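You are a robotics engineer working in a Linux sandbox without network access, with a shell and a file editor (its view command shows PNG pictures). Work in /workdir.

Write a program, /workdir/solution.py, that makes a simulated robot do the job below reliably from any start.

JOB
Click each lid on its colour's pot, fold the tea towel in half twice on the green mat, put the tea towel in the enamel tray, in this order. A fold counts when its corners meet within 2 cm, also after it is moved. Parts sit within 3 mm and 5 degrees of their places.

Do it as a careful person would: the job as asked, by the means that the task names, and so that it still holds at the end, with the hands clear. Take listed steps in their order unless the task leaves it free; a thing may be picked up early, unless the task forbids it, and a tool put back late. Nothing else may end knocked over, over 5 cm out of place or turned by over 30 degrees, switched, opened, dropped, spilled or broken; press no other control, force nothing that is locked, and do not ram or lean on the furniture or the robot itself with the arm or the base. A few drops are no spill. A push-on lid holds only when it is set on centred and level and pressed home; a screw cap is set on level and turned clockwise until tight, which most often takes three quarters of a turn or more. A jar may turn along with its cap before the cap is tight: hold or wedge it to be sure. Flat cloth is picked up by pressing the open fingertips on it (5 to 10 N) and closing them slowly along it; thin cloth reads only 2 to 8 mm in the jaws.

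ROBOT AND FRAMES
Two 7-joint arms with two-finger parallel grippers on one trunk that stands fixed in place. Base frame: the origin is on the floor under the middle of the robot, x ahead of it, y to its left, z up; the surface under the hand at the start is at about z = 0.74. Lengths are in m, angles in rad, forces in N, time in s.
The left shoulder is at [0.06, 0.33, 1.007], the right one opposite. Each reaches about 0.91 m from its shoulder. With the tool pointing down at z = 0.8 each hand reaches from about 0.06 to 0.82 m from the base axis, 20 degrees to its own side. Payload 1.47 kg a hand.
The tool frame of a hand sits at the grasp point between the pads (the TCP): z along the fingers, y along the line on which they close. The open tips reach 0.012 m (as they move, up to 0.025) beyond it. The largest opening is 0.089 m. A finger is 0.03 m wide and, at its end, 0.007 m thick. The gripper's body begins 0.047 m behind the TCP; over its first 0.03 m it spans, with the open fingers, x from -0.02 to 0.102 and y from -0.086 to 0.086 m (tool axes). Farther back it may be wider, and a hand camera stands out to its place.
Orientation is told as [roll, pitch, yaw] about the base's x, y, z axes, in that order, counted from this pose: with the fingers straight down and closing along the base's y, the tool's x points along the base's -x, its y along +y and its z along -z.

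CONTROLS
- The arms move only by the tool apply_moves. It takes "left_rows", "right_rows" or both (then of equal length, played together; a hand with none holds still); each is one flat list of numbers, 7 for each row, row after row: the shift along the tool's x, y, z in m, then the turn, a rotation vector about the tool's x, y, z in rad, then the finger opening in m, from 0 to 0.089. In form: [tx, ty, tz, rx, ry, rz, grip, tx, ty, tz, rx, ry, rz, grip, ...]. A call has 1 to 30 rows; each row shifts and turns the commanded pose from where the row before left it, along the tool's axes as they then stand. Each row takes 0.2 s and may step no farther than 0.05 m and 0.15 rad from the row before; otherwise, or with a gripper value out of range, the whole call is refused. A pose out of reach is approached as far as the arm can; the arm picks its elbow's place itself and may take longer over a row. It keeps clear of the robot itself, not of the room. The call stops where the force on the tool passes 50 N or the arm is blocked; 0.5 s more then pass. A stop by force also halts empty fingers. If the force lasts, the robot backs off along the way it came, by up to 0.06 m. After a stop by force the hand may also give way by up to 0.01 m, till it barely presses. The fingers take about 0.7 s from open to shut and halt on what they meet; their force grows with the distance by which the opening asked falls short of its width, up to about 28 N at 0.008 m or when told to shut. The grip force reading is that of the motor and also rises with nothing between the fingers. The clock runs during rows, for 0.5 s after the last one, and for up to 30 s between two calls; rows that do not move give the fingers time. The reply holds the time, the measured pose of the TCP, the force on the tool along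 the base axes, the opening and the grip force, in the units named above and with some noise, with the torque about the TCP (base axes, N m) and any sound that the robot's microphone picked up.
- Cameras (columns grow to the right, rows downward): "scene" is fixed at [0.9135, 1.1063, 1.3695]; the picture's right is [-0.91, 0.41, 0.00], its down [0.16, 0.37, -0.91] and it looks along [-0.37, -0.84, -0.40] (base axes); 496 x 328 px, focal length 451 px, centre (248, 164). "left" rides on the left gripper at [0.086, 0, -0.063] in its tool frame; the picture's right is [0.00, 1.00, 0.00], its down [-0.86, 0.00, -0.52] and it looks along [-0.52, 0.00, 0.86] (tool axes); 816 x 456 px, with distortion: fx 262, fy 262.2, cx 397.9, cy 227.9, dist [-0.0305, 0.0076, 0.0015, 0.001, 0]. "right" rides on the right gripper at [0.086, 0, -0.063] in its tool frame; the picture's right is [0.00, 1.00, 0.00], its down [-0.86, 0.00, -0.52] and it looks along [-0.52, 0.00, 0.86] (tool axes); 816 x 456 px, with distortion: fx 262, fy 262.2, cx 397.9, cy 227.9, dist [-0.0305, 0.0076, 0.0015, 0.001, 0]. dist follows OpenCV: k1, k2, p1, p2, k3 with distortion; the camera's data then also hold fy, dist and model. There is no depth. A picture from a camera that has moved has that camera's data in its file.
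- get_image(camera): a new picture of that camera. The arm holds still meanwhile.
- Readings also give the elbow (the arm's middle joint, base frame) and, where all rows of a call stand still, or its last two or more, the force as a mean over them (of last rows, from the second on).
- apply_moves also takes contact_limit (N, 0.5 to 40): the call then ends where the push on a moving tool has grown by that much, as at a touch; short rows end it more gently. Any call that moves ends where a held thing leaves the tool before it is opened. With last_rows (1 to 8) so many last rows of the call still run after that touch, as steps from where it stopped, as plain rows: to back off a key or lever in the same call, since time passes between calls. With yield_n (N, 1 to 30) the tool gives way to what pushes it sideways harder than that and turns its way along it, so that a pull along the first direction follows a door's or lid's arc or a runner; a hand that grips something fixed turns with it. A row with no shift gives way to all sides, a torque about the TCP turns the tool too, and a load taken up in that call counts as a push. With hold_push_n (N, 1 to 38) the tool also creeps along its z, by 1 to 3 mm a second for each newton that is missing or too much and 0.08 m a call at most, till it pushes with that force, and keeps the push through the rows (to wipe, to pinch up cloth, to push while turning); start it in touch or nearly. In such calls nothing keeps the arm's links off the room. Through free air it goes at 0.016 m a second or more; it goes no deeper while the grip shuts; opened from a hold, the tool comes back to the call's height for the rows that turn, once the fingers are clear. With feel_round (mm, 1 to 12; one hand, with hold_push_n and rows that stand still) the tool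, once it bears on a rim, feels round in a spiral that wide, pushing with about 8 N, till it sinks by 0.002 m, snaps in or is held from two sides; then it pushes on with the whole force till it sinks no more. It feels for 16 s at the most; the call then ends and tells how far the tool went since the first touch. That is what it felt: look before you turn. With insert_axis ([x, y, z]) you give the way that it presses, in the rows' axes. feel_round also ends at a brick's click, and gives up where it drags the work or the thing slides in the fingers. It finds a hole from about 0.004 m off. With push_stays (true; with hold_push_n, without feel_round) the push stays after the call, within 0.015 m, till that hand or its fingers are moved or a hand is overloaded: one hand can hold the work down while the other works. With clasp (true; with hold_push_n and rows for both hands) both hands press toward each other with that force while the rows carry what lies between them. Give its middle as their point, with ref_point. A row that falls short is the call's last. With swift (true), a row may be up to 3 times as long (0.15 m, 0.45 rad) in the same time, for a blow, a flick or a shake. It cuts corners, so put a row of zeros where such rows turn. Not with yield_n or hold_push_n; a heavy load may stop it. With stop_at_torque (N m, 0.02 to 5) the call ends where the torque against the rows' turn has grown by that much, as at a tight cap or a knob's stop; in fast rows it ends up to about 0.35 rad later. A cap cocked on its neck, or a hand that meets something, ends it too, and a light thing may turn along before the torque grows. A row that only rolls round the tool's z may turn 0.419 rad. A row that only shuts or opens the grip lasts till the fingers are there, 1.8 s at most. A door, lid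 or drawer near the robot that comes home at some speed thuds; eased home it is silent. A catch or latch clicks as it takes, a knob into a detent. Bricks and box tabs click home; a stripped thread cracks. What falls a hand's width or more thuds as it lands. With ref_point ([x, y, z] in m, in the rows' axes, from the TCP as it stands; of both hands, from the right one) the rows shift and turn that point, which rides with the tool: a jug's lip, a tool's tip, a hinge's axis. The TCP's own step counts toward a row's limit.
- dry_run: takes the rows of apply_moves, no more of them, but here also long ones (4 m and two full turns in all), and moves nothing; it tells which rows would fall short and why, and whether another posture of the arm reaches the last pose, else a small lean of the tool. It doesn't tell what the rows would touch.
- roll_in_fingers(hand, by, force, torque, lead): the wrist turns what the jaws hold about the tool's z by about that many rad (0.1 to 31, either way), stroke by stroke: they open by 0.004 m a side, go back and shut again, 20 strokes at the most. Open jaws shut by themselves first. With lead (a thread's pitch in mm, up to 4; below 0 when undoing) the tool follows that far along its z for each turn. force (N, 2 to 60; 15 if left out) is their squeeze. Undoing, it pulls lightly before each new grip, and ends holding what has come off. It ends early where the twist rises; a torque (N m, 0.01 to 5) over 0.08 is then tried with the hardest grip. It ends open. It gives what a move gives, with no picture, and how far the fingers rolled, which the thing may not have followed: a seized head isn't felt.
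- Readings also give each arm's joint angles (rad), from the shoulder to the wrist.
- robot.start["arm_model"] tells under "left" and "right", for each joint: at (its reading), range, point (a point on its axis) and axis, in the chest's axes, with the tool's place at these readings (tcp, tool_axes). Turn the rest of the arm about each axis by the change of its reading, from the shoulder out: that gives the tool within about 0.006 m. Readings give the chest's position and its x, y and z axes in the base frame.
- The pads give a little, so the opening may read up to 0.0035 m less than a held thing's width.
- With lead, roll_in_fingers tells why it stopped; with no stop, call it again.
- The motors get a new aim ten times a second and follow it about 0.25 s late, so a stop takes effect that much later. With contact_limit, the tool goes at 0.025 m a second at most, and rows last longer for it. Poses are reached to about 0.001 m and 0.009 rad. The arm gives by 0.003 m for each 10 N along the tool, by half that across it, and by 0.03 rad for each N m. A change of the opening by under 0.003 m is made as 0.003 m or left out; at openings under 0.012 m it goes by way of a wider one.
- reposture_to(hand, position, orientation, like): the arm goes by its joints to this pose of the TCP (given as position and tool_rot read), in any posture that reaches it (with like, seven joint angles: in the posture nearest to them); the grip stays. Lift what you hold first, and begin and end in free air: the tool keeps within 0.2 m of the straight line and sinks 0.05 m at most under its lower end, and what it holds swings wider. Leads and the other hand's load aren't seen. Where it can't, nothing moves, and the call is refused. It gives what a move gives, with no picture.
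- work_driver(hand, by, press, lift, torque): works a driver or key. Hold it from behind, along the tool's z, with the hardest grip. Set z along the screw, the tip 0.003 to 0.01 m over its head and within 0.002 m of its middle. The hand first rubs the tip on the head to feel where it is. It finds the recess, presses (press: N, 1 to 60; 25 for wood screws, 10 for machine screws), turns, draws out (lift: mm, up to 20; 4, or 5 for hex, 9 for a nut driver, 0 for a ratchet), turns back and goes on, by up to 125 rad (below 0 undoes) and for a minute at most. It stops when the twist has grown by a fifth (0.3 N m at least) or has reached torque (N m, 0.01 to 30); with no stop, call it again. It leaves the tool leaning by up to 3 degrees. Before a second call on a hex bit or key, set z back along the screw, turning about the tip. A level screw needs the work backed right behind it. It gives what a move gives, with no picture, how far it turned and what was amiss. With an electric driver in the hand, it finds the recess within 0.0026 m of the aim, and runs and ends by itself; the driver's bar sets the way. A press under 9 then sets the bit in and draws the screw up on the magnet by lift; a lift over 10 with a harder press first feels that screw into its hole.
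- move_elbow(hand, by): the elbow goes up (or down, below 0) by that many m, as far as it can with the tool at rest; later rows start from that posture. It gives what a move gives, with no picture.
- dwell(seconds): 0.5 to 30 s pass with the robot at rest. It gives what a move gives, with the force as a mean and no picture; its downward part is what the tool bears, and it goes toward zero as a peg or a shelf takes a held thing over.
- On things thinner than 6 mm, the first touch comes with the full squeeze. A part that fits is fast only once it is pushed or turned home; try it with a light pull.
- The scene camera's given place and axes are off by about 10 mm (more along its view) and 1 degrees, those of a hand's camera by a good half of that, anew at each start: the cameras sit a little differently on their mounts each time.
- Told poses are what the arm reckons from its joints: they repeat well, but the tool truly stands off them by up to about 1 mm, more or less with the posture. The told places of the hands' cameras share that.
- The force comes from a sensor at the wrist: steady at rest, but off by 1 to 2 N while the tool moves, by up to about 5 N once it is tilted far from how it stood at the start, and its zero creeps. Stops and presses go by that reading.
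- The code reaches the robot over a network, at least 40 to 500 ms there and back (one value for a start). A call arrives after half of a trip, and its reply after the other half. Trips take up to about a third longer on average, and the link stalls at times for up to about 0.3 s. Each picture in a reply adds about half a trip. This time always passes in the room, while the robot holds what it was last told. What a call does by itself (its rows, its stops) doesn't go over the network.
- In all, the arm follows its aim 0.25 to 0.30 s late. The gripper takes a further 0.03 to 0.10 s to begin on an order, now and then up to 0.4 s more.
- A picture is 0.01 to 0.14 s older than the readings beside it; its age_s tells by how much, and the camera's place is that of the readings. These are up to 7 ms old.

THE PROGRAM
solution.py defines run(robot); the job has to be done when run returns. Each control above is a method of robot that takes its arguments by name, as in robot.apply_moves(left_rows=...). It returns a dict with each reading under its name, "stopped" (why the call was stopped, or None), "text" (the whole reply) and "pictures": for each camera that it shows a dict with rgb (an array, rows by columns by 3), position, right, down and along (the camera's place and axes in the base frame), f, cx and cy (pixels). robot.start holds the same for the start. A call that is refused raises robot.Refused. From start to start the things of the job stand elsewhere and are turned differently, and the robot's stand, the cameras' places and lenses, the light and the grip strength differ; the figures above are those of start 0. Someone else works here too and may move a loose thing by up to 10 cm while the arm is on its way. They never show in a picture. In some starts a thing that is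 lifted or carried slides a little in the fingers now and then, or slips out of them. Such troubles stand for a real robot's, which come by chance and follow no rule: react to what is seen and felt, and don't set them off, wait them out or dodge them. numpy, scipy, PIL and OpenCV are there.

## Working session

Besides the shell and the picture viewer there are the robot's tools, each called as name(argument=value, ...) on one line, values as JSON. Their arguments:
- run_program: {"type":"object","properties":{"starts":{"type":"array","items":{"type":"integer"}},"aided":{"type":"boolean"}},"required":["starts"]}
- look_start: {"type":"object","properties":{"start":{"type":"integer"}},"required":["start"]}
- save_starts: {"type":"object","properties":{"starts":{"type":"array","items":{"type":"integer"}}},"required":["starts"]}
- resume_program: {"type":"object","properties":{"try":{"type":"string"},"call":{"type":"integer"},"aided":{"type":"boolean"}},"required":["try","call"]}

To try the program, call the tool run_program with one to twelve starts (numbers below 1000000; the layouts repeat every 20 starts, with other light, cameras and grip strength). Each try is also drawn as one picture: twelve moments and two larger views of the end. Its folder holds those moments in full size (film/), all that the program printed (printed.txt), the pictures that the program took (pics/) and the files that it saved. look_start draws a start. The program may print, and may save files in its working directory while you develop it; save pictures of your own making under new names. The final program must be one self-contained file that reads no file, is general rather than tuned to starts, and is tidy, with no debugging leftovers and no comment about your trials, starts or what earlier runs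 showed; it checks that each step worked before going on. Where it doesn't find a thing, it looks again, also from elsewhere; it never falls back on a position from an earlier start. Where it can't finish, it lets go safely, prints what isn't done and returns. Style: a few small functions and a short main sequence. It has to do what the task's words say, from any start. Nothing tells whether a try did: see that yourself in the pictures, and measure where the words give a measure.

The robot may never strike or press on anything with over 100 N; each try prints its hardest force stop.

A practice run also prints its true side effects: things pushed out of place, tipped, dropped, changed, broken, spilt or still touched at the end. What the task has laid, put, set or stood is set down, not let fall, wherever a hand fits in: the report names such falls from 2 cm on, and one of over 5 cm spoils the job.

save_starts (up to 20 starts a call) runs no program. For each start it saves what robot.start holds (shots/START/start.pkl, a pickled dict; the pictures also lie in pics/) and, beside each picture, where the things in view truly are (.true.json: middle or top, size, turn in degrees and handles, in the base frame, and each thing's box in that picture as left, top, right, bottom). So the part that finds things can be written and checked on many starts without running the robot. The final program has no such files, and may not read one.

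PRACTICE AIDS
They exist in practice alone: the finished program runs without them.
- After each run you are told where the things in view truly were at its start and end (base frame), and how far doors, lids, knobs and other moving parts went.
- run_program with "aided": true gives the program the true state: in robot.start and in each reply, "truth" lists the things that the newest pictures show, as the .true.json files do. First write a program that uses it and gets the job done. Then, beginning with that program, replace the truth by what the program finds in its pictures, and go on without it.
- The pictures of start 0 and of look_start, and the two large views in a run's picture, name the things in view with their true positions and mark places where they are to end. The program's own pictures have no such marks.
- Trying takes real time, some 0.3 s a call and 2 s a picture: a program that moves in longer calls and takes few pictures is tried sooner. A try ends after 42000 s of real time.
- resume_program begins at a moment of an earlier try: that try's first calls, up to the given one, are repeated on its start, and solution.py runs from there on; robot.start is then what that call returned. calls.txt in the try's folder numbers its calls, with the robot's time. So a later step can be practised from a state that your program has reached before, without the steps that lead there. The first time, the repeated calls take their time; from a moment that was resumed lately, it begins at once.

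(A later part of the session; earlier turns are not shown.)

```bash
cd /workdir; cat dev/x_base.py; cut -c1-260 runs/071_start17/log.txt; echo; cut -c1-260 runs/073_start17/log.txt
```

```text
import re as _re, os as _os
def boot(robot, rundir):
    L = open('/workdir/runs/%s/log.txt' % rundir).read(); x = np.array(_re.findall(r'\nmat \[([^\]]*)\]', L)[-1].split(), float)
    rig = Rig(robot); rig.mount = {'left': x[:6], 'right': x[6:12]}; rig.mat = x[12:14]
    m = _re.findall(r"\ncast .*?\[(.*?)\].*?\[(.*?)\]", L)
    rig.cast = dict(zip(HANDS, [np.array(c.split(','), float) for c in m[-1]])) if m else {'left': np.array([0.04, -0.02]), 'right': np.array([0.0, 0.0])}
    for h in HANDS: rig.grip[h] = 0 if rig.gap(h) < 0.013 else rig.gap(h)
    return rig
def corners(rig, tag, hand='right'):
    T = [x for x in rig.last.get('truth') or [] if x['name'] == 'tea towel']
    if T:
        C = np.array(T[0]['own_corners']); p = rig.pose(hand)
        log('C', tag, np.round(1e3 * (C - [p[0], p[1], 0.74])).astype(int).tolist(), 'max', int(1e3 * max(norm(a - b) for a in C for b in C)))
def variant(n):
    for k in range(n):
        try: _os.mkdir('/workdir/dev/lock/%d' % k); return k
        except FileExistsError: pass
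    return n - 1
def wait(rig, hand, n=5):
    rig.play({hand: [[0] * 6 + [rig.grip[hand]]] * n})
def true_corners(rig):
    return np.array([x for x in rig.last['truth'] if x['name'] == 'tea towel'][0]['own_corners'])
def narrow(rig, hand, start, end, force, bias=np.zeros(2), n=8):
    pose = rig.pose(hand)
    gaps = np.r_[[start] * 3, np.linspace(start, end, n + 1)[1:], end]
    path = np.c_[np.outer(gaps / 2, bias), -0.0115 * (gaps / 0.085) ** 3] @ tool_axes(pose[3], pose[4:])
    path[1::2, 0] += 0.0002
    rig.grip[hand] = end
    rig.play({hand: np.c_[np.diff(path, axis=0), np.zeros((len(gaps) - 1, 3)), gaps[1:]]}, hold_push_n=force)
def square_up(rig, hand, tip, inward, depth, ends, floor=TABLE, force=4):
    yaw = yaw_closing_along(hand, heading(across(inward)), tip)
    come_down(rig, {hand: touching(hand, tip + (depth - 0.015) * inward, floor + 0.018, yaw)}, 0.085)
    gap = 0.085
    for end in ends:
        narrow(rig, hand, gap, end, force, n=max(2, int((gap - end) / 0.005))); gap = end; corners(rig, 'narrowed %.3f' % end, hand)
    rig.go({hand: [rig.pose(hand) + [0, 0, 0.002, 0, 0, 0], rig.pose(hand) + [0, 0, 0.05, 0, 0, 0]]}, grip=gap + 0.008)
    corners(rig, 'squared', hand)
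def slide(rig, hand, xy, yaw, shift, floor=TABLE, force=4, opening=0.06):
    come_down(rig, {hand: touching(hand, xy, floor + 0.03, yaw)}, opening)
    pose = rig.pose(hand); n = int(norm(shift) / 0.003) + 1
    step = np.r_[shift / n, 0] @ tool_axes(pose[3], pose[4:])
    rig.play({hand: [[0.0002 * (-1) ** k, 0, 0, 0, 0, 0, opening] for k in range(4)] + [[*step, 0, 0, 0, opening]] * n}, hold_push_n=force)
    corners(rig, 'slid', hand)
    rig.go({hand: [rig.pose(hand) + [0, 0, 0.05, 0, 0, 0]]}); corners(rig, 'lifted', hand)
def fence(rig, hand, edge, inward, ends, floor=TABLE, force=5):
    """edge: point on the protruding end; the outer finger lands on it, the inner one stays."""
    yaw = yaw_closing_along(hand, heading(inward), edge)
    come_down(rig, {hand: touching(hand, edge + (0.0425 + 0.004) * inward, floor + 0.021, yaw)}, 0.085)
    gap = 0.085
    for end in ends:
        narrow(rig, hand, gap, end, force, bias=-inward, n=max(2, int((gap - end) / 0.005))); gap = end; corners(rig, 'fence %.3f' % end, hand)
    rig.go({hand: [rig.pose(hand) + [0, 0, 0.05, 0, 0, 0]]}, step=0.02)
    corners(rig, 'fenced', hand)
def park(rig, hand):
    rig.go({hand: [at(hand, (0.35, 0.47 * SIDE[hand]), 1.05, SIDE[hand] * PI)]}, swift=True)
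def sweep(rig, hand, outward, gaps, force):
    """Pressed finger move; the finger on the outward side moves, the other stays."""
    pose, gaps = rig.pose(hand), np.asarray(gaps, float)
    real = np.maximum(gaps, 0.005)
    path = np.c_[np.outer(real / 2, outward), -0.0115 * (real / 0.085) ** 3] @ tool_axes(pose[3], pose[4:])
    path[1::2, 0] += 0.0002
    rig.grip[hand] = gaps[-1]
    rig.play({hand: np.c_[np.diff(path, axis=0), np.zeros((len(gaps) - 1, 3)), gaps[1:]]}, hold_push_n=force)
def grab_end(rig, hand, edge, outward, floor, depth=0.06, force=7):
    opening = depth + 0.008
    yaw = yaw_closing_along(hand, heading(outward), edge)
    come_down(rig, {hand: touching(hand, edge + (opening / 2 - depth) * outward, floor + 0.029, yaw)}, opening)
    sweep(rig, hand, outward, [opening] * 4 + list(np.linspace(opening, 0.014, 11)[1:]) + [0] * 4, force)
    return yaw
def drop_end(rig, hand, outward, opening=0.075, force=6):
    sweep(rig, hand, outward, [0] * 4 + list(np.linspace(0.014, opening, 10)) + [opening], force)
    corners(rig, 'stroked', hand)
    rig.go({hand: [rig.pose(hand) + [0, 0, 0.04, 0, 0, 0]]})
def pair(centre, way, span, z, leans):
    """way: heading of the strip; left takes the near side"""
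    side = across(towards(way)); out = {}
    for hand, lean in zip(HANDS, leans):
        s = SIDE[hand] * side
        out[hand] = at(hand, centre + s * (span / 2 - 0.015), z + 0.015 * np.sin(lean), way - PI / 2 - (PI if hand == 'right' else 0), -s * lean)
    return out
def both(rig, *poses, **kw):
    return rig.go({h: [p[h] for p in poses] for h in HANDS}, **kw)
def close_pressed(rig, hands, start, end, force, settle=3):
    n = max(2, int(round((start - end) / 0.005)))
    gaps = np.r_[[start] * settle, np.linspace(start, end, n + 1)[1:], end]
    rig.grip.update(dict.fromkeys(hands, end))
    rig.play(dict.fromkeys(hands, [[0.0002 * (-1) ** k, 0, 0, 0, 0, 0, g] for k, g in enumerate(gaps)]), hold_push_n=force)
def lengths(rig, tag, d):
    C = true_corners(rig)[[0, 3, 2, 1]]; T = [x for x in rig.last['truth'] if x['name'] == 'tea towel'][0]
    log('L', tag, 'along', np.round(-1e3 * (C[:, :2] - C[0, :2]) @ d).tolist(), 'side', np.round(1e3 * (C[:, :2] - C[0, :2]) @ across(d)).tolist(), 'z', np.round(1e3 * (C[:, 2] - 0.74)).tolist(),
        'max', int(1e3 * max(norm(a - b) for a in C for b in C)), 'top', T['top_z'], 'c0', C[0, :2])
def jog(rig, hand, stop, d, travel, floor=TABLE, tilt=0.08, force=5, hold=0.015):
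    opening = travel + hold
    pose = touching(hand, stop + d * opening / 2, floor + 0.032, yaw_closing_along(hand, heading(d), stop))
    pose[4:] += tilt * d; pose[:2] -= 0.024 * tilt * d
    come_down(rig, {hand: pose}, opening)
    sweep(rig, hand, d, [opening] * 5 + list(np.linspace(opening, hold, int(travel / 0.004) + 2)[1:]) + [hold] * 2, force); lengths(rig, 'jogged', d); rig.view(hand)
    rig.go({hand: [rig.pose(hand) + [0, 0, 0.05, 0, 0, 0]]}); lengths(rig, 'lifted', d)
def push_end(rig, hand, start, d, travels, floor, force=4):
    yaw = yaw_closing_along(hand, heading(d), start)
    come_down(rig, {hand: touching(hand, start - 0.007 * d, floor + 0.028, yaw)}, 0.0)
    pose = rig.pose(hand); axes = tool_axes(pose[3], pose[4:])
    for k, travel in enumerate(travels):
        n = int(travel / 0.003) + 1; step = np.r_[d * travel / n, 0] @ axes
        rig.play({hand: [[0.0002 * (-1) ** j, 0, 0, 0, 0, 0, 0] for j in range(4 if k == 0 else 0)] + [[*step, 0, 0, 0, 0]] * n}, hold_push_n=force)
        lengths(rig, 'pushed', d); rig.view(hand)
    rig.go({hand: [rig.nudged(hand, *(-0.004 * d), 0.003), rig.nudged(hand, *(-0.004 * d), 0.05)]}); lengths(rig, 'off', d)
def tips_at(point, yaw, lean):
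    return np.r_[point - 0.024 * tool_axes(yaw, lean)[:, 2], yaw, lean]
def hung(rig, tag, d, hand='left'):
    C = true_corners(rig)[[0, 3, 2, 1]]; p = rig.pose(hand)
    log('H', tag, 'below', np.round(1e3 * (p[2] - C[:, 2])).tolist(), 'ahead', np.round(1e3 * (C[:, :2] - p[:2]) @ d).tolist(), 'side', np.round(1e3 * (C[:, :2] - p[:2]) @ across(d)).tolist(), 'max', int(1e3 * max(norm(a - b) for a in C for b in C)))
    return p[2] - C[:, 2]
def hold_at(hand, origin, d, floor, yaw, lean=np.zeros(2)):
    return lambda s, h: at(hand, origin + s * d, floor + h, yaw, lean)
def knock(rig, hand, P, d, h1, back, tag, verbose=False, look=True):
    rig.go({hand: [P(-0.085, h1 + 0.035)]}, step=0.04)
    rig.go({hand: [P(-0.075, h1 + 0.02), P(0.0, h1 - 0.012), P(0.03, h1)]}, step=0.02); hung(rig, tag + ' trail', d, hand)
    if verbose: rig.view(hand)
    rig.go({hand: [P(0.03 - back, h1)]}, step=0.012); hung(rig, tag + ' back', d, hand)
    rig.go({hand: [P(0.03 - back, h1 - 0.022)]}, step=0.012); lengths(rig, tag + ' touch', d)
    rig.go({hand: [P(0.03 - back + 0.03, 0.155), P(0.03 - back + 0.09, 0.1)]}, step=0.025); lengths(rig, tag + ' mid', d); hung(rig, tag + ' mid', d, hand)
    if look: rig.view(hand)
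    C = true_corners(rig); return max(norm(a - b) for a in C for b in C)
def spread_now(rig):
    C = true_corners(rig); return max(norm(a - b) for a in C for b in C)
def knock2(rig, P, d, h1, back, tag):
    both(rig, P(-0.07, h1 + 0.03), step=0.04)
    both(rig, P(-0.065, h1 + 0.016), P(0.0, h1 - 0.012), P(0.03, h1), step=0.02); hung(rig, tag + ' trail', d); lengths(rig, tag + ' trail', d)
    both(rig, P(0.03 - back, h1), step=0.012); hung(rig, tag + ' back', d)
    both(rig, P(0.03 - back, h1 - 0.022), step=0.012); lengths(rig, tag + ' touch', d)
    both(rig, P(0.03 - back + 0.025, 0.155), P(0.03 - back + 0.08, 0.1), step=0.025); lengths(rig, tag + ' mid', d); hung(rig, tag + ' mid', d)
    rig.view('left'); return spread_now(rig)
def along_now(rig, origin, d):
    return (true_corners(rig)[[0, 3, 2, 1], :2] - origin) @ d
def land(rig, P, origin, d, tag, start=-0.07, rounds=1):
    def go(*way, step): rig.go({'left': [P(*w) for w in way]}, step=step)
    go((start, 0.255), step=0.045); wait(rig, 'left', 1); Ls = hung(rig, tag + ' hang', d); lengths(rig, tag + ' hang', d)
    if Ls.max() > 0.25: return False
    k = Ls[:2].min() - 0.218
    go((start + 0.005, 0.236 + k), (start + 0.1, 0.19 + k), (0.16, 0.11 + k), step=0.025); lengths(rig, tag + ' flat', d); hung(rig, tag + ' flat', d); rig.view('left')
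    s = 0.16; A = along_now(rig, origin, d); b = A[0]; s -= A[3] - b - 0.005
    for _ in range(rounds):
        go((b + 0.07, 0.165 + k), (b + 0.005, 0.205 + k), step=0.025); lengths(rig, tag + ' up', d)
        go((b - 0.025, 0.207 + k), step=0.015); lengths(rig, tag + ' back', d); hung(rig, tag + ' back', d)
        go((b - 0.005, 0.183 + k), (b + 0.045, 0.145 + k), (s, 0.11 + k), step=0.02); lengths(rig, tag + ' mid', d); hung(rig, tag + ' mid', d); rig.view('left')
    go((s + 0.018, 0.07 + k), (s + 0.028, 0.042), step=0.02); lengths(rig, tag + ' down', d); hung(rig, tag + ' down', d); rig.view('left')
    return True
def state(rig, tag, d, hand='left'):
    C = true_corners(rig)[[0, 3, 2, 1]]; p = rig.pose(hand); r = lambda v: np.round(1e3 * v).astype(int).tolist()
    log('L', tag, 'back', r((p[:2] - C[:, :2]) @ d), 'side', r((C[:, :2] - p[:2]) @ across(d)), 'below', r(p[2] - C[:, 2]), 'max', int(1e3 * max(norm(a - b) for a in C for b in C)), 'gap', rig.gap(hand), rig.last[hand + '_gripper_force'])
    return p[2] - C[:, 2]
def land2(rig, P, origin, d, tag, how, hand='left', look=True):
    def go(*way, step): rig.go({hand: [P(*w) for w in way]}, step=step)
    go((-0.06, 0.262), step=0.045); wait(rig, hand, 1); Ls = state(rig, tag + ' hang', d, hand)
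    if Ls.max() > 0.258: return None
    L = Ls[0]; k = L - 0.229; reach = 0.118 + (Ls[3] - 0.195 - k)
    if how == 'flat':
        go((-0.055, L + 0.015), (0.03, L - 0.03), (0.15, 0.12 + k), step=0.025); state(rig, tag + ' flat', d, hand)
        if look: rig.view(hand)
        A = along_now(rig, origin, d); b = A[0]; s = 0.15 - (A[3] - A[:2].mean() - 0.004)
        go((b + 0.07, 0.176 + k), (b + 0.005, 0.218 + k), step=0.025); state(rig, tag + ' up', d, hand)
        go((b + 0.012, 0.19 + k), (b + 0.045, 0.156 + k), (s, 0.12 + k), step=0.02)
    else:
        go((-0.055, L + 0.015), (0.0, L - 0.022), step=0.02); state(rig, tag + ' trail', d, hand)
        A = along_now(rig, origin, d); b = A[:2].mean(); s = b + reach + 0.004
        go((b + 0.02, L - 0.02), (b + 0.025, 0.19 + k), step=0.012); state(rig, tag + ' touch', d, hand)
        go((b + 0.05, 0.156 + k), (s, 0.12 + k), step=0.02)
    state(rig, tag + ' MID', d, hand)
    if look: rig.view(hand)
    return s, k
def land3(rig, P, origin, d, tag, how):
    def go(*way, step): both(rig, *[P(*w) for w in way], step=step)
    go((-0.05, 0.245), step=0.045); Ls = state(rig, tag + ' hang', d)
    if Ls.max() > 0.25: return None
    L = Ls[0] - 0.003; k = L - 0.229; reach = 0.118 + (Ls[3] - 0.003 - 0.195 - k)
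    if how == 'flat':
        go((-0.045, L + 0.012), (0.03, L - 0.03), (0.15, 0.12 + k), step=0.025); state(rig, tag + ' flat', d); rig.view('left')
        A = along_now(rig, origin, d); b = A[:2].mean(); s = 0.15 - (A[3] - b - 0.004)
        go((b + 0.07, 0.176 + k), (b + 0.008, 0.216 + k), step=0.025); state(rig, tag + ' up', d)
        go((b + 0.014, 0.19 + k), (b + 0.045, 0.156 + k), (s, 0.12 + k), step=0.02)
    else:
        go((-0.045, L + 0.012), (0.0, L - 0.022), step=0.02); state(rig, tag + ' trail', d)
        A = along_now(rig, origin, d); b = A[:2].mean(); s = b + reach + 0.004
        go((b + 0.01, L - 0.014), (b + 0.016, 0.19 + k), step=0.012); state(rig, tag + ' touch', d)
        go((b + 0.05, 0.156 + k), (s, 0.12 + k), step=0.02)
    state(rig, tag + ' MID', d); rig.view('left')
    return s, k
def rel(rig, tag, d, hand='left'):
    C = true_corners(rig)[[0, 3, 2, 1]]; r = lambda v: np.round(1e3 * v).astype(int).tolist(); m = C.mean(0)
    log('L', tag, 'along', r((m - C)[:, :2] @ d), 'side', r((C - m)[:, :2] @ across(d)), 'z', r(C[:, 2] - 0.74), 'max', int(1e3 * max(norm(a - b) for a in C for b in C)), 'at', r(m[:2]), 'gap', rig.gap(hand), rig.last[hand + '_gripper_force'])
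def carry_p(rig, K, Y=np.array([0, 1.0]), Z=np.zeros(2)):
    def go(*way, step): rig.go({'left': [at('left', (x, y), TABLE + h, PI, Z) for x, y, h in way]}, step=step)
    go((K[0], K[1], 0.06), (K[0], K[1] + 0.04, 0.13), step=0.03); rel(rig, 'lift', Y); rig.view('left')
    go((K[0], K[1] + 0.1, 0.2), (0.48, K[1] + 0.2, 0.25), (0.5, 0.36, 0.25), step=0.045); rel(rig, 'hang', Y); rig.view('left')
    F = 0.013
    go((0.5, 0.36, F + 0.19), (0.5, 0.34, F + 0.16), (0.5, 0.27, F + 0.1), (0.5, 0.215, F + 0.068), step=0.025); rel(rig, 'trail', Y); rig.view('left')
    go((0.5, 0.22, F + 0.052), (0.5, 0.245, F + 0.034), (0.5, 0.228, F + 0.033), step=0.012); rel(rig, 'down', Y); rig.view('left')
    sweep(rig, 'left', -Y, [0] * 3 + list(np.linspace(0.016, 0.072, 11)) + [0.072], 5); rel(rig, 'widened', Y); rig.view('left')
    rig.go({'left': [rig.pose('left') + [0, 0, 0.04, 0, 0, 0]]}); rel(rig, 'OFF', Y)
    rig.go({'left': [camera_over((0.47, 0.22), 0.25, PI)]}, grip=OPEN, swift=True); rig.view('left')
L start [[374, 21, 743], [376, -415, 741], [382, -421, 741], [379, 17, 741]]
  #1 t=177.6 real 1 l [0.3485, 0.2834, 1.0201] [0.0, -0.01, 3.14] F[0.0, -0.2, -0.1] gap 0.0888 0.0 r [0.4004, -0.2153, 1.1522] [0.0, 0.35, -3.14] F[-0.5, -0.1, -0.6] gap 0.0888 0.0   D[6, 8, 436, 438, 442, 432] Z[3, 1, 1, 1]
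  #2 shot001_right [[0.374, 0.021, 0.743], [0.376, -0.415, 0.741], [0.382, -0.421, 0.741], [0.379, 0.017, 0.741]] open 0.51 d [6, 8, 436, 438, 442, 432]
  #3 t=180.6 real 1 l [0.3498, 0.4681, 1.0507] [-0.0, 0.0, -3.14] F[0.3, 0.1, -0.2] gap 0.0888 0.1   D[6, 8, 436, 438, 442, 432] Z[3, 1, 1, 1]
L edge -0.5627
  #4 t=183.4 real 2 r [0.4525, -0.3297, 0.823] [0.01, 0.0, -1.57] F[0.1, -0.1, -0.2] gap 0.0848 0.1   D[6, 8, 436, 438, 442, 432] Z[3, 1, 1, 1]
  #5 t=185.0 real 1 r [0.4508, -0.329, 0.7619] [-0.0, -0.0, -1.56] F[-0.4, 0.2, -0.5] gap 0.0848 0.0   D[6, 8, 436, 438, 442, 432] Z[3, 1, 1, 1]
  #6 t=187.1 real 4 r [0.4516, -0.3292, 0.7553] [-0.0, -0.0, -1.56] F[-1.6, -0.3, 5.9] gap 0.0859 2.4 {'hold_push_n': 5}  D[6, 8, 436, 438, 442, 432] Z[3, 1, 1, 1]
  #7 t=191.7 real 15 r [0.4215, -0.5039, 0.7555] [0.0, -0.0, -1.57] F[0.6, 1.8, 4.7] gap 0.0856 1.8 {'hold_push_n': 5}  D[5, 11, 434, 433, 436, 431] Z[3, -2, -11, 1]
  #8 t=194.0 real 5 r [0.3601, -0.1751, 0.8981] [0.0, 0.34, 3.14] F[-0.3, -0.4, -0.7] gap 0.0848 0.1   D[5, 10, 435, 434, 437, 432] Z[3, -1, -10, 1]
  #9 shot002_right [[0.346, -0.153, 0.743], [0.347, -0.588, 0.739], [0.352, -0.59, 0.73], [0.35, -0.156, 0.741]] open 0.52 d [5, 10, 435, 434, 437, 432]
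L B [423, -153] -1.5884357351391816 158 [[346, -153, 743], [347, -588, 739], [352, -590, 730], [350, -156, 741]]
  #10 t=196.6 real 2 r [0.3987, -0.6007, 0.8444] [-0.76, 0.0, -3.14] F[-0.8, -0.6, -0.3] gap 0.0701 0.0   D[5, 10, 435, 434, 437, 432] Z[3, -1, -10, 1]
  #11 t=198.8 real 2 r [0.4028, -0.5557, 0.7537] [-0.74, 0.0, 3.14] F[-2.0, -3.2, -0.1] gap 0.0703 2.0   D[5, 10, 434, 432, 435, 431] Z[3, -1, -10, 1]
  #12 shot003_right [[0.346, -0.153, 0.743], [0.347, -0.587, 0.739], [0.353, -0.588, 0.73], [0.35, -0.156, 0.741]] open 0.52 d [5, 10, 434, 432, 435, 431]
  #13 t=201.0 real 6 r [0.4006, -0.5551, 0.7792] [-0.74, 0.0, 3.14] F[-0.9, -4.2, -1.7] gap 0.0708 2.4   D[5, 6, 432, 433, 436, 429] Z[3, 17, 18, 1]
  #14 t=204.6 real 12 r [0.4003, -0.5784, 0.7636] [-0.76, 0.0, -3.13] F[-0.7, -2.0, 4.5] gap 0.0032 4.8   D[5, 5, 435, 435, 438, 432] Z[3, 11, 13, 1]
L CLAMPED [[346, -153, 743], [350, -588, 751], [354, -591, 753], [350, -156, 741]] 0.0032
  #15 shot004_right [[0.346, -0.153, 0.743], [0.35, -0.588, 0.751], [0.354, -0.591, 0.753], [0.35, -0.156, 0.741]] open 0.52 d [5, 5, 435, 435, 438, 432]
  #16 t=206.9 real 7 r [0.4013, -0.5654, 0.8092] [-0.7, 0.0, 3.14] F[-0.5, -0.4, 0.6] gap 0.0032 4.7   D[5, 7, 425, 427, 430, 422] Z[3, 57, 59, 1]
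L turn 0.04 [[346, -153, 743], [351, -575, 797], [356, -580, 799], [350, -156, 741]]
  #17 shot005_right [[0.346, -0.153, 0.743], [0.35, -0.575, 0.797], [0.356, -0.58, 0.799], [0.35, -0.156, 0.741]] open 0.50 d [5, 8, 425, 427, 430, 422]
  #18 t=209.6 real 8 r [0.4017, -0.4749, 0.8935] [-0.3, 0.0, 3.14] F[-0.4, -0.2, 0.4] gap 0.0032 4.7   D[5, 8, 369, 371, 373, 367] Z[3, 147, 150, 1]
L turn 0.25 [[346, -153, 743], [354, -493, 887], [361, -496, 890], [350, -156, 741]]
  #19 shot006_right [[0.346, -0.153, 0.743], [0.352, -0.491, 0.888], [0.359, -0.494, 0.89], [0.35, -0.156, 0.741]] open 0.41 d [5, 7, 367, 369, 371, 365]
  #20 t=212.0 real 6 r [0.4043, -0.3694, 0.9139] [0.1, -0.0, 3.13] F[-0.1, -0.3, -0.6] gap 0.0032 4.6   D[5, 9, 280, 286, 287, 279] Z[3, 173, 178, 1]
L turn 0.5 [[346, -153, 743], [351, -376, 913], [357, -381, 918], [350, -156, 741]]
  #21 shot007_right [[0.346, -0.153, 0.743], [0.351, -0.376, 0.912], [0.357, -0.381, 0.918], [0.35, -0.156, 0.741]] open 0.32 d [5, 9, 279, 286, 287, 278]
  #22 t=214.6 real 8 r [0.4074, -0.2616, 0.871] [0.5, -0.0, 3.13] F[1.1, -0.1, -0.9] gap 0.0032 4.2   D[6, 15, 162, 175, 177, 161] Z[3, 127, 138, 1]
L turn 0.75 [[346, -152, 743], [354, -257, 867], [359, -266, 878], [350, -156, 741]]
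  #23 shot008_right [[0.346, -0.152, 0.743], [0.354, -0.258, 0.866], [0.359, -0.267, 0.878], [0.35, -0.156, 0.741]] open 0.28 d [6, 15, 162, 176, 177, 161]
  #24 t=217.1 real 7 r [0.4077, -0.1908, 0.8164] [0.7, -0.0, 3.12] F[1.3, -0.2, -1.6] gap 0.0032 4.5   D[6, 10, 80, 89, 89, 80] Z[3, 74, 83, 1]
L turn 0.93 [[346, -152, 743], [353, -189, 814], [358, -191, 823], [350, -156, 741]]
  #25 shot009_right [[0.346, -0.152, 0.743], [0.353, -0.189, 0.814], [0.358, -0.191, 0.823], [0.35, -0.156, 0.741]] open 0.27 d [6, 10, 80, 89, 89, 80]
  #26 t=219.6 real 7 r [0.4075, -0.1609, 0.7742] [0.7, 0.01, 3.13] F[1.4, -0.1, -1.3] gap 0.0032 4.2   D[5, 10, 32, 42, 42, 33] Z[3, 34, 42, 1]
L placed x [-5, 1, 7, -2] y [6, -2, -5, 2] z [3, 34, 42, 1] max 43 at [352, -158] gaps [0.0888, 0.0032]
  #27 shot010_right [[0.347, -0.152, 0.743], [0.353, -0.16, 0.774], [0.359, -0.163, 0.782], [0.35, -0.156, 0.741]] open 0.26 d [5, 10, 32, 42, 42, 33]
  #28 t=221.6 real 5 r [0.4073, -0.1614, 0.7743] [0.7, 0.01, 3.13] F[1.4, -0.1, -1.4] gap 0.0139 0.2   D[5, 11, 25, 36, 35, 26] Z[3, 27, 36, 1]
L opened x [-6, 1, 8, -3] y [2, 0, -1, -2] z [3, 27, 36, 1] max 37 at [353, -154] gaps [0.0888, 0.0139]
  #29 t=224.2 real 4 r [0.4097, -0.1039, 0.8173] [0.7, -0.0, 3.12] F[1.2, -0.1, -1.3] gap 0.0139 0.0   D[5, 7, 13, 22, 21, 15] Z[3, 13, 17, 1]
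L FOLDED x [-6, 2, 8, -3] y [-2, 3, 5, -6] z [3, 13, 17, 1] max 22 at [353, -150] gaps [0.0888, 0.0139]
  #30 shot011_right [[0.347, -0.152, 0.743], [0.355, -0.147, 0.753], [0.361, -0.145, 0.757], [0.35, -0.156, 0.741]] open 0.27 d [5, 7, 13, 22, 21, 15]
  #31 t=226.9 real 1 r [0.3627, -0.2234, 0.9011] [-0.0, 0.35, 3.14] F[-0.3, -0.1, -0.5] gap 0.0848 0.1   D[5, 7, 13, 22, 21, 15] Z[3, 13, 17, 1]
  #32 shot012_right [[0.347, -0.152, 0.743], [0.355, -0.147, 0.753], [0.361, -0.145, 0.757], [0.35, -0.156, 0.741]] open 0.27 d [5, 7, 13, 22, 21, 15]

L start x [-6, 2, 8, -3] y [-2, 3, 5, -6] z [3, 13, 17, 1] max 22 at [353, -150] gaps [0.0888, 0.0848]
  #1 t=228.5 real 1 r [0.3662, -0.1698, 0.9012] [0.01, 0.35, -3.14] F[-0.4, -0.3, -0.7] gap 0.0848 0.1   D[5, 7, 13, 22, 21, 15] Z[3, 13, 17, 1]
  #2 shot001_right [[0.347, -0.152, 0.743], [0.355, -0.147, 0.753], [0.361, -0.145, 0.757], [0.35, -0.156, 0.741]] open 0.27 d [5, 7, 13, 22, 21, 15]
L end [426, -147] -1.5943643530953782 0.16059967420930799
  #3 t=231.4 real 2 r [0.4228, -0.2463, 0.8231] [0.0, 0.0, 3.12] F[0.3, -0.2, -0.2] gap 0.0848 0.0   D[5, 7, 13, 22, 21, 15] Z[3, 13, 17, 1]
  #4 t=233.8 real 4 r [0.4244, -0.2481, 0.7611] [-0.0, -0.0, 3.12] F[0.3, 0.1, 0.0] gap 0.0848 0.0   D[5, 7, 13, 22, 21, 15] Z[3, 13, 17, 1]
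  #5 t=235.9 real 10 r [0.4256, -0.2476, 0.7571] [-0.0, 0.0, 3.12] F[-1.6, -0.7, 5.4] gap 0.0856 1.7 {'hold_push_n': 5}  D[6, 7, 13, 21, 21, 15] Z[3, 13, 17, 1]
  #6 t=241.5 real 31 r [0.4625, -0.5176, 0.7569] [0.0, 0.0, -1.57] F[-0.4, 1.9, 5.8] gap 0.0856 2.1 {'hold_push_n': 5}  D[5, 7, 17, 24, 23, 18] Z[-3, 12, 16, -4]
L TURNED x [2, -3, -4, 6] y [-6, 1, 7, -2] z [-3, 12, 16, -4] max 24 at [367, -590] gaps [0.0888, 0.0856]
  #7 t=243.9 real 5 r [0.3201, -0.5188, 0.9] [-0.0, 0.35, 3.14] F[-0.2, -0.3, -0.6] gap 0.0848 0.0   D[5, 7, 17, 24, 24, 18] Z[-5, 11, 16, -5]
  #8 shot002_right [[0.369, -0.596, 0.735], [0.364, -0.59, 0.751], [0.363, -0.584, 0.756], [0.373, -0.592, 0.735]] open 0.27 d [5, 7, 17, 24, 24, 18]
L end [362, -512] -0.0021292440654034966 0.15733239828188827 -0.5947
L look x [2, -3, -4, 6] y [-5, 1, 7, -1] z [-5, 11, 16, -5] max 25 at [367, -590] gaps [0.0888, 0.0848]
  #9 t=246.5 real 1 r [0.3863, -0.6037, 0.8463] [-0.75, -0.0, -3.14] F[-0.5, -0.2, 0.3] gap 0.0748 0.0   D[5, 7, 17, 24, 24, 18] Z[-5, 11, 16, -5]
  #10 t=248.7 real 2 r [0.3862, -0.5592, 0.7493] [-0.75, -0.0, -3.14] F[-0.3, -0.5, 0.5] gap 0.0748 0.1   D[5, 7, 17, 24, 24, 18] Z[-5, 11, 16, -5]
  #11 shot003_right [[0.369, -0.596, 0.736], [0.364, -0.59, 0.751], [0.363, -0.584, 0.756], [0.373, -0.592, 0.735]] open 0.27 d [5, 7, 16, 24, 24, 18]
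  #12 t=251.0 real 5 r [0.387, -0.5588, 0.7805] [-0.75, 0.0, -3.14] F[-0.5, -0.4, 0.5] gap 0.0748 0.0   D[6, 7, 10, 18, 17, 12] Z[25, 26, 27, 20]
  #13 t=253.7 real 12 r [0.387, -0.5883, 0.7668] [-0.76, -0.0, 3.14] F[-0.1, 1.2, 6.4] gap 0.0053 27.7   D[7, 5, 8, 13, 12, 10] Z[29, 26, 25, 24]
L CLAMPED x [4, -4, -7, 7] y [-3, 0, 4, 1] z [29, 26, 25, 24] max 13 at [370, -588] gaps [0.0888, 0.0053]
  #14 shot004_right [[0.374, -0.592, 0.769], [0.367, -0.589, 0.766], [0.364, -0.585, 0.765], [0.377, -0.588, 0.764]] open 0.26 d [7, 5, 8, 13, 12, 10]
  #15 t=256.9 real 15 r [0.4261, -0.5136, 0.9545] [-0.63, -0.41, 2.65] F[-0.3, -0.2, -0.4] gap 0.0043 27.8   D[6, 4, 7, 12, 11, 10] Z[222, 222, 221, 216]
L lift x [2, -3, -4, 4] y [-5, 1, 5, -3] z [222, 222, 221, 216] max 12 at [413, -506] gaps [0.0888, 0.0043]
  #16 shot005_right [[0.415, -0.512, 0.963], [0.41, -0.505, 0.963], [0.409, -0.502, 0.962], [0.417, -0.509, 0.957]] open 0.10 d [7, 3, 8, 11, 11, 10]
  #17 t=261.8 real 22 r [0.4533, -0.0376, 1.0322] [0.0, -0.85, 1.56] F[-0.1, -0.9, 0.1] gap 0.0043 28.3   D[6, 4, 8, 10, 12, 8] Z[303, 305, 304, 298]
L hang x [-1, 1, 2, -2] y [-6, 2, 6, -2] z [303, 305, 304, 298] max 12 at [452, -27] gaps [0.0888, 0.0043]
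  #18 shot006_right [[0.452, -0.032, 1.043], [0.453, -0.025, 1.045], [0.454, -0.021, 1.044], [0.451, -0.028, 1.038]] open 0.07 d [6, 4, 7, 9, 11, 7]
  #19 t=265.3 real 16 l [0.4483, 0.0974, 1.1028] [0.0, -0.72, -1.57] F[-0.2, 0.5, 0.1] gap 0.0600 0.0   D[6, 4, 8, 10, 12, 8] Z[303, 305, 304, 298]
  #20 shot007_left [[0.452, -0.033, 1.043], [0.453, -0.025, 1.045], [0.454, -0.021, 1.044], [0.452, -0.029, 1.038]] open 0.07 d [6, 4, 8, 10, 12, 8]
  #21 t=267.5 real 8 l [0.4501, 0.0492, 1.0503] [0.0, -0.72, -1.57] F[-0.4, 0.6, 0.2] gap 0.0600 0.1   D[6, 4, 8, 10, 12, 8] Z[303, 305, 304, 298]
  #22 shot008_left [[0.452, -0.033, 1.043], [0.453, -0.025, 1.045], [0.454, -0.021, 1.044], [0.451, -0.029, 1.038]] open 0.07 d [6, 4, 8, 10, 12, 8]
  #23 t=270.5 real 12 l [0.4496, 0.0159, 1.0128] [-0.0, -0.72, -1.57] F[-0.2, 0.6, 0.0] gap 0.0600 0.1   D[6, 4, 8, 10, 12, 8] Z[303, 305, 304, 298]
L at it x [-1, 0, 1, -1] y [-6, 2, 6, -2] z [303, 305, 304, 298] max 12 at [453, -27] gaps [0.06, 0.0043]
  #24 shot009_left [[0.452, -0.033, 1.043], [0.453, -0.025, 1.045], [0.454, -0.021, 1.044], [0.451, -0.029, 1.038]] open 0.07 d [6, 4, 8, 10, 12, 8]
  #25 t=278.9 real 45 l [0.4514, 0.0203, 1.0151] [0.0, -0.72, -1.57] F[2.4, 0.7, 0.1] gap 0.0048 8.1   D[6, 4, 7, 9, 11, 7] Z[303, 305, 304, 298]
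L BOTH x [-1, 0, 1, -1] y [-6, 1, 5, -2] z [303, 305, 304, 298] max 11 at [452, -26] gaps [0.0048, 0.0043]
  #26 shot010_left [[0.451, -0.032, 1.043], [0.452, -0.025, 1.045], [0.453, -0.021, 1.044], [0.451, -0.028, 1.038]] open 0.07 d [6, 4, 7, 9, 11, 7]
  #27 t=281.4 real 11 r [0.4537, -0.0378, 1.0327] [0.0, -0.85, 1.57] F[-0.3, -0.5, 0.5] gap 0.0204 0.1   D[6, 5, 8, 15, 13, 11] Z[300, 303, 303, 294]
  #28 t=283.7 real 11 r [0.4496, -0.0803, 1.0697] [0.0, -0.85, 1.57] F[-0.3, -0.6, 0.7] gap 0.0204 0.0   D[6, 6, 19, 26, 23, 21] Z[297, 303, 303, 291]
L given x [-10, 8, 13, -10] y [0, -2, 2, 0] z [297, 303, 303, 291] max 26 at [439, -26] gaps [0.0048, 0.0204]
  #29 shot011_right [[0.428, -0.026, 1.036], [0.447, -0.028, 1.043], [0.452, -0.024, 1.043], [0.429, -0.025, 1.031]] open 0.09 d [5, 6, 20, 25, 25, 21]
  #30 t=286.4 real 12 r [0.3502, -0.4698, 1.0512] [-0.0, 0.0, 3.14] F[0.3, -0.1, 0.0] gap 0.0204 0.0   D[6, 5, 19, 25, 23, 21] Z[297, 303, 303, 291]
  #31 t=289.9 real 21 l [0.4703, 0.1634, 1.0377] [0.0, -0.0, 3.14] F[-0.3, -0.5, 0.2] gap 0.0048 8.0   D[13, 8, 10, 25, 18, 18] Z[284, 288, 290, 283]
L over x [-6, 0, 5, 2] y [2, -5, -11, 13] z [284, 288, 290, 283] max 25 at [419, 152] gaps [0.0048, 0.0204]
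  #32 shot012_left [[0.413, 0.156, 1.024], [0.419, 0.148, 1.028], [0.424, 0.142, 1.03], [0.421, 0.166, 1.023]] open 0.06 d [12, 8, 10, 25, 18, 18]
  #33 t=292.7 real 11 l [0.4709, 0.2203, 0.9304] [0.3, 0.0, -3.14] F[-0.1, 0.1, 0.2] gap 0.0048 7.5   D[8, 7, 10, 19, 18, 13] Z[178, 184, 188, 176]
L touch x [-6, -1, 4, 3] y [4, -3, -8, 7] z [178, 184, 188, 176] max 19 at [418, 208] gaps [0.0048, 0.0204]
  #34 shot013_left [[0.413, 0.212, 0.919], [0.418, 0.204, 0.925], [0.422, 0.199, 0.929], [0.421, 0.215, 0.916]] open 0.13 d [9, 7, 11, 20, 18, 14]
  #35 t=295.7 real 18 l [0.471, 0.3421, 0.8232] [0.6, -0.0, -3.14] F[-0.5, 0.4, 0.4] gap 0.0048 7.6   D[9, 7, 21, 27, 28, 21] Z[66, 81, 86, 65]
L in x [-5, -2, 2, 5] y [9, -6, -10, 7] z [66, 81, 86, 65] max 28 at [418, 335] gaps [0.0048, 0.0204]
  #36 shot014_left [[0.415, 0.344, 0.806], [0.417, 0.329, 0.821], [0.42, 0.325, 0.826], [0.423, 0.343, 0.804]] open 0.23 d [8, 7, 21, 28, 28, 22]
  #37 t=298.2 real 11 l [0.4707, 0.3657, 0.7897] [0.6, -0.0, 3.14] F[-0.2, 0.4, 0.3] gap 0.0048 8.1   D[11, 8, 22, 33, 30, 27] Z[32, 48, 53, 29]
L down x [-5, -2, 2, 6] y [9, -7, -12, 11] z [32, 48, 53, 29] max 33 at [419, 360] gaps [0.0048, 0.0204]
  #38 shot015_left [[0.414, 0.368, 0.773], [0.417, 0.353, 0.788], [0.421, 0.348, 0.793], [0.425, 0.371, 0.768]] open 0.25 d [12, 8, 21, 34, 29, 28]
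  #39 t=300.4 real 7 l [0.4711, 0.3661, 0.7892] [0.6, 0.0, 3.14] F[-0.4, 0.7, 0.2] gap 0.0161 0.1   D[8, 7, 11, 21, 18, 15] Z[28, 38, 44, 25]
  #40 t=303.0 real 7 l [0.4717, 0.412, 0.8331] [0.6, -0.0, 3.14] F[-0.5, 0.6, 0.1] gap 0.0161 0.1   D[7, 6, 7, 14, 13, 10] Z[17, 24, 29, 15]
L OFF x [-4, -2, 2, 4] y [1, 0, -2, 1] z [17, 24, 29, 15] max 14 at [418, 374] gaps [0.0161, 0.0204]
  #41 shot016_left [[0.414, 0.375, 0.757], [0.416, 0.374, 0.764], [0.419, 0.372, 0.769], [0.421, 0.375, 0.755]] open 0.26 d [7, 6, 7, 14, 13, 10]
  #42 t=305.6 real 2 l [0.4476, 0.3031, 0.896] [0.0, 0.45, -3.14] F[-0.2, -0.5, 0.3] gap 0.0161 0.1   D[7, 6, 7, 14, 13, 10] Z[17, 24, 29, 15]
  #43 shot017_left [[0.414, 0.375, 0.757], [0.416, 0.374, 0.764], [0.419, 0.372, 0.769], [0.421, 0.375, 0.755]] open 0.26 d [7, 6, 7, 14, 13, 10]
L END x [-4, -2, 2, 4] y [1, 0, -2, 1] z [17, 24, 29, 15] max 14 at [418, 374] gaps [0.0161, 0.0204]
```

```bash
cd /workdir; ls runs | tail -40; cat dev/p0.py dev/l0.py dev/fake.py dev/rounds.py dev/v.py; ls dev
```

```text
044_start17
045_start17
046_start17
047_start17
048_start17
049_start17
050_start17
051_start17
052_start17
053_start17
054_start17
055_start17
056_start17
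057_start17
058_start17
059_start104
059_start109
059_start111
059_start112
059_start114
059_start117
060_start17
061_start17
062_start17
063_start17
064_start17
065_start17
066_start17
067_start121
067_start125
067_start126
067_start127
067_start129
067_start134
068_start17
069_start17
070_start17
071_start17
072_start17
073_start17
exec(open('/workdir/dev/l0.py').read())
import re
from v import sheet
def rig_of(rundir):
    L = open('/workdir/runs/%s/log.txt' % rundir).read(); x = np.array(re.findall(r'\nmat \[([^\]]*)\]', L)[-1].split(), float)
    m = re.findall(r"\ncast .*?\[(.*?)\].*?\[(.*?)\]", L)
    cast = dict(zip(HANDS, [np.array(c.split(','), float) for c in m[-1]])) if m else {'left': np.array([0.04, -0.02]), 'right': np.array([0.0, 0.0])}
    return {'left': x[:6], 'right': x[6:12]}, cast, x[12:14]
def shot(d, n, base=None):
    f = glob.glob('/workdir/runs/%s/shot%03d_*.pkl' % (d, n))[0]; h = f.split('_')[-1][:-4]
    r = pickle.load(open(f, 'rb')); mount, cast, mat = rig_of(base or d)
    T = [x for x in r.get('truth') or [] if x['name'] == 'tea towel']
    return View(r['pictures'][h], mount[h], cast[h]), (np.array(T[0]['own_corners']) if T else None)
def plan(view, centre, half, z, cell=0.0005, marks=()):
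    cells = grid(np.array(centre) - half, np.array(centre) + half, cell)
    im = view.read(view.rgb, cells, z)[::-1, ::-1, ::-1].clip(0, 255).astype(np.uint8).copy()
    for p, col in marks:
        i = (np.array(centre) + half - p[:2]) / cell
        cv2.circle(im, (int(round(i[1])), int(round(i[0]))), 2, col, -1)
    return im
COL = [(0, 0, 255), (255, 0, 0), (255, 255, 0), (255, 0, 255)]   # c0 red, c1 blue, c2 cyan, c3 magenta
import sys,glob,pickle,time,os; sys.path.insert(0,'/workdir/dev')
import numpy as np
for f in sorted(glob.glob('/workdir/src/[0-6]_*.py')): exec(compile(open(f).read(),f,'exec'))
np.set_printoptions(precision=2,suppress=True,linewidth=220,sign=' ')
class R0:
    def __init__(s,st): s.start=st
def load(d,n,ncal):
    s=int(d.split('start')[1]); st=pickle.load(open(f'/workdir/shots/{s}/start.pkl','rb'))
    rig=Rig(R0(st)); V=[(h,st['pictures'][h]) for h in HANDS]; TT=[]
    for f in sorted(glob.glob(f'/workdir/runs/{d}/shot*.pkl'))[:n]:
        r=pickle.load(open(f,'rb')); h=f.split('_')[-1][:-4]
        if h=='scene': continue
        V.append((h,r['pictures'][h])); TT+=r['truth']
    cf=f'/tmp/cal_{d}_{ncal}.pkl'
    if os.path.exists(cf): rig.mount,rig.cast,rig.mat=pickle.load(open(cf,'rb'))
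    else:
        calibrate(rig,[(h,View(p,np.zeros(6),0)) for h,p in V[:ncal+2]]); pickle.dump((rig.mount,rig.cast,rig.mat),open(cf,'wb'))
    V=[(h,View(p,rig.mount[h],rig.cast[h])) for h,p in V]
    mat=np.array([t for t in TT if t['name']=='green mat'][0]['top'])
    L={tuple(t['centre']):t['tilt'] for t in TT if t['name']=='pot lid'}
    L=dict(zip(('pink','black','green','red','white'),sorted(L.items(),key=lambda a:a[0][1])))
    P={c:mat[:2]+[-0.115,0.49+k*0.056] for c,k in zip(('pink','black','green','red','white'),(0,2,-1,-2,1))}
    return rig,V,mat,L,P
"""A kinematic stand-in for the robot, to catch slips in the code before a real run."""
import sys, pickle, glob, numpy as np, os
from scipy.spatial.transform import Rotation as Rot
class Refused(Exception): pass
class Fake:
    Refused = Refused
    def __init__(s, shot):
        s.start = pickle.load(open('/workdir/shots/17/start.pkl', 'rb')); s.shot = pickle.load(open(shot, 'rb')); s.start['truth'] = s.shot['truth']
        s.state = dict(s.start); s.t = 0
    def get_image(s, camera):
        return dict(s.shot, pictures={camera: list(s.shot['pictures'].values())[0]})
    def dry_run(s, **kw): return dict(text='every row is in reach')
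    def dwell(s, seconds): return s.apply_moves()
    def apply_moves(s, **kw):
        F = np.diag([-1.0, 1, -1]); st = dict(s.state)
        n = {len(kw[k]) for k in kw if k.endswith('_rows') and k != 'last_rows'}; assert len(n) <= 1
        for h in ('left', 'right'):
            rows = np.reshape(kw.get(h + '_rows', []), (-1, 7)); assert len(rows) <= 30
            p = np.array(st[h + '_position']); R = Rot.from_euler('xyz', st[h + '_tool_rot']).as_matrix() @ F; q = list(st[h + '_joint angles'])
            for r in rows:
                k = 3 if kw.get('swift') else 1
                assert np.linalg.norm(r[:3]) <= 0.05 * k and np.linalg.norm(r[3:6]) <= 0.15 * k and 0 <= r[6] <= 0.089, r
                side = 1 if h == 'left' else -1; a = np.arctan2(p[1] - 0.33 * side, p[0] - 0.06)
                p = p + R @ r[:3]; R = R @ Rot.from_rotvec(r[3:6]).as_matrix(); q[6] += side * (-r[5] - np.arctan2(p[1] - 0.33 * side, p[0] - 0.06) + a)
                st[h + '_finger_gap'] = max(r[6], float(os.environ.get("GAP", 0.004)))
            if abs(q[6]) > 3.05: print('WRIST', h, q[6])
            s.t += 0.2 * len(rows)
            st[h + '_position'] = p.round(4).tolist(); st[h + '_tool_rot'] = Rot.from_matrix(R @ F).as_euler('xyz').tolist(); st[h + '_joint angles'] = q; st[h + '_mean force'] = [0, 0, 0]
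        st.update(stopped=None, text='', time_s=s.t); s.state = st
        return st
os.makedirs('/tmp/fake', exist_ok=True); os.chdir('/tmp/fake')
import runpy
runpy.run_path('/workdir/solution.py')['run'](Fake(sys.argv[1] if len(sys.argv) > 1 else '/workdir/runs/053_start17/shot001_right.pkl'))
print('fake run ended')
import sys
exec(open('/workdir/dev/p0.py').read())
def rounds(d):
    L=open('/workdir/runs/%s/log.txt'%d).read().split('\n'); out=[]; on=False
    for l in L:
        if l.startswith('mat ') and not out: on+=1
        if l.startswith(('< spread','L FLAT','UNFIN')): break
        m=re.search(r'shot(\d+)_right',l)
        if on>1 and m: out.append([int(m.group(1)),''])
        elif on and out and l[:2] in('> ','< '):
            w=l.split()
            if w[1]=='lay_out': out[-1][1]+=('L'+w[-1]) if l[0]=='>' else ('' if w[2]=='True' else 'x')
            elif l[0]=='>' and w[1] in('drag_out','smooth'): out[-1][1]+=w[1][0].upper()
            elif l[0]=='<' and w[1]=='pinch_tips' and w[2]!='True': out[-1][1]+='m'
    return out
if __name__=='__main__':
    ims=[];labs=[]
    for d in sys.argv[3:]:
        mat=rig_of(d)[2]
        for n,act in rounds(d):
            v,C=shot(d,n); o=towel_outline(v,mat,MAT_HALF+0.1,TABLE+0.003,mat)
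            c=(o.max(0)+o.min(0))/2 if len(o) else mat; half=np.array([0.22,0.29]); cell=float(sys.argv[2])
            im=plan(v,c,half,TABLE+0.003,cell,[] if C is None else [(p,k) for p,k in zip(C,COL)])
            if len(o):
                f=tips(o,v); p=best_pair(o,f)
                for t in f:
                    i=(c+half-t.place)/cell; cv2.circle(im,(int(i[1]),int(i[0])),7,(255,255,255) if p and any(t is q for q in p.values()) else (0,0,0),1)
                    if t.clean>0.3: j=i-t.long_edge*0.05/cell; cv2.line(im,(int(i[1]),int(i[0])),(int(j[1]),int(j[0])),(255,0,255),1)
            ims.append(im); labs.append('%s/%d %s %.2f'%(d.split('start')[1],n,act,area(o)/LONG/SHORT if len(o) else 0))
    sheet(ims,int(sys.argv[1]),1.0,labs)
import sys, pickle, cv2, numpy as np
def load(f):
    if f.endswith('.pkl'):
        r=pickle.load(open(f,'rb')); return np.ascontiguousarray(list(r['pictures'].values())[0]['rgb'][:,:,::-1])
    return cv2.imread(f)
def sheet(ims,cols=2,sc=1.0,labels=None,out='/workdir/dev/v.png'):
    h=max(i.shape[0] for i in ims); w=max(i.shape[1] for i in ims); o=[]
    for k,i in enumerate(ims):
        c=np.zeros((h,w,3),np.uint8); c[:i.shape[0],:i.shape[1]]=i
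        c=cv2.resize(c,None,fx=sc,fy=sc,interpolation=cv2.INTER_AREA if sc<1 else cv2.INTER_CUBIC)
        if labels: cv2.putText(c,labels[k],(4,14),0,0.45,(0,0,255),1,cv2.LINE_AA)
        o.append(c)
    while len(o)%cols: o.append(np.zeros_like(o[0]))
    cv2.imwrite(out,np.vstack([np.hstack(o[i:i+cols]) for i in range(0,len(o),cols)]))
if __name__=='__main__':
    fs=sys.argv[3:]
    sheet([load(f) for f in fs],int(sys.argv[1]),float(sys.argv[2]),[f.replace('runs/','').replace('.pkl','').replace('.png','') for f in fs])
build.sh
cal0.py
crop.py
e1.py
e10.py
e2.py
e3.py
e4.py
e5.py
e6.py
e7.py
e8.py
e9.py
e_base.py
fake.py
k1.py
kin.py
l0.py
l1.py
l2.py
l3.py
l4.py
l5.py
l6.py
l7.py
last.sh
lg.sh
lib0.py
lib1.py
lib2.py
lidsum.py
m_a.py
m_left.png
m_lids.py
m_right.png
m_scene.png
m_towel.py
mk.sh
mont.py
p0.py
rounds.py
sl.py
src_017
src_058
src_066
src_073
sum.sh
swap.py
t_cal.py
t_col.py
t_lid.py
t_pack.py
t_pair.py
t_tow.py
t_tow2.py
t_z.py
t_zoom.py
v.png
v.py
v1.png
v2.png
vis.py
vis2.py
vis3.py
wrap.py
x1.py
x3.py
x3_base.py
x4.py
x5.py
x_base.py
xmk.sh
```

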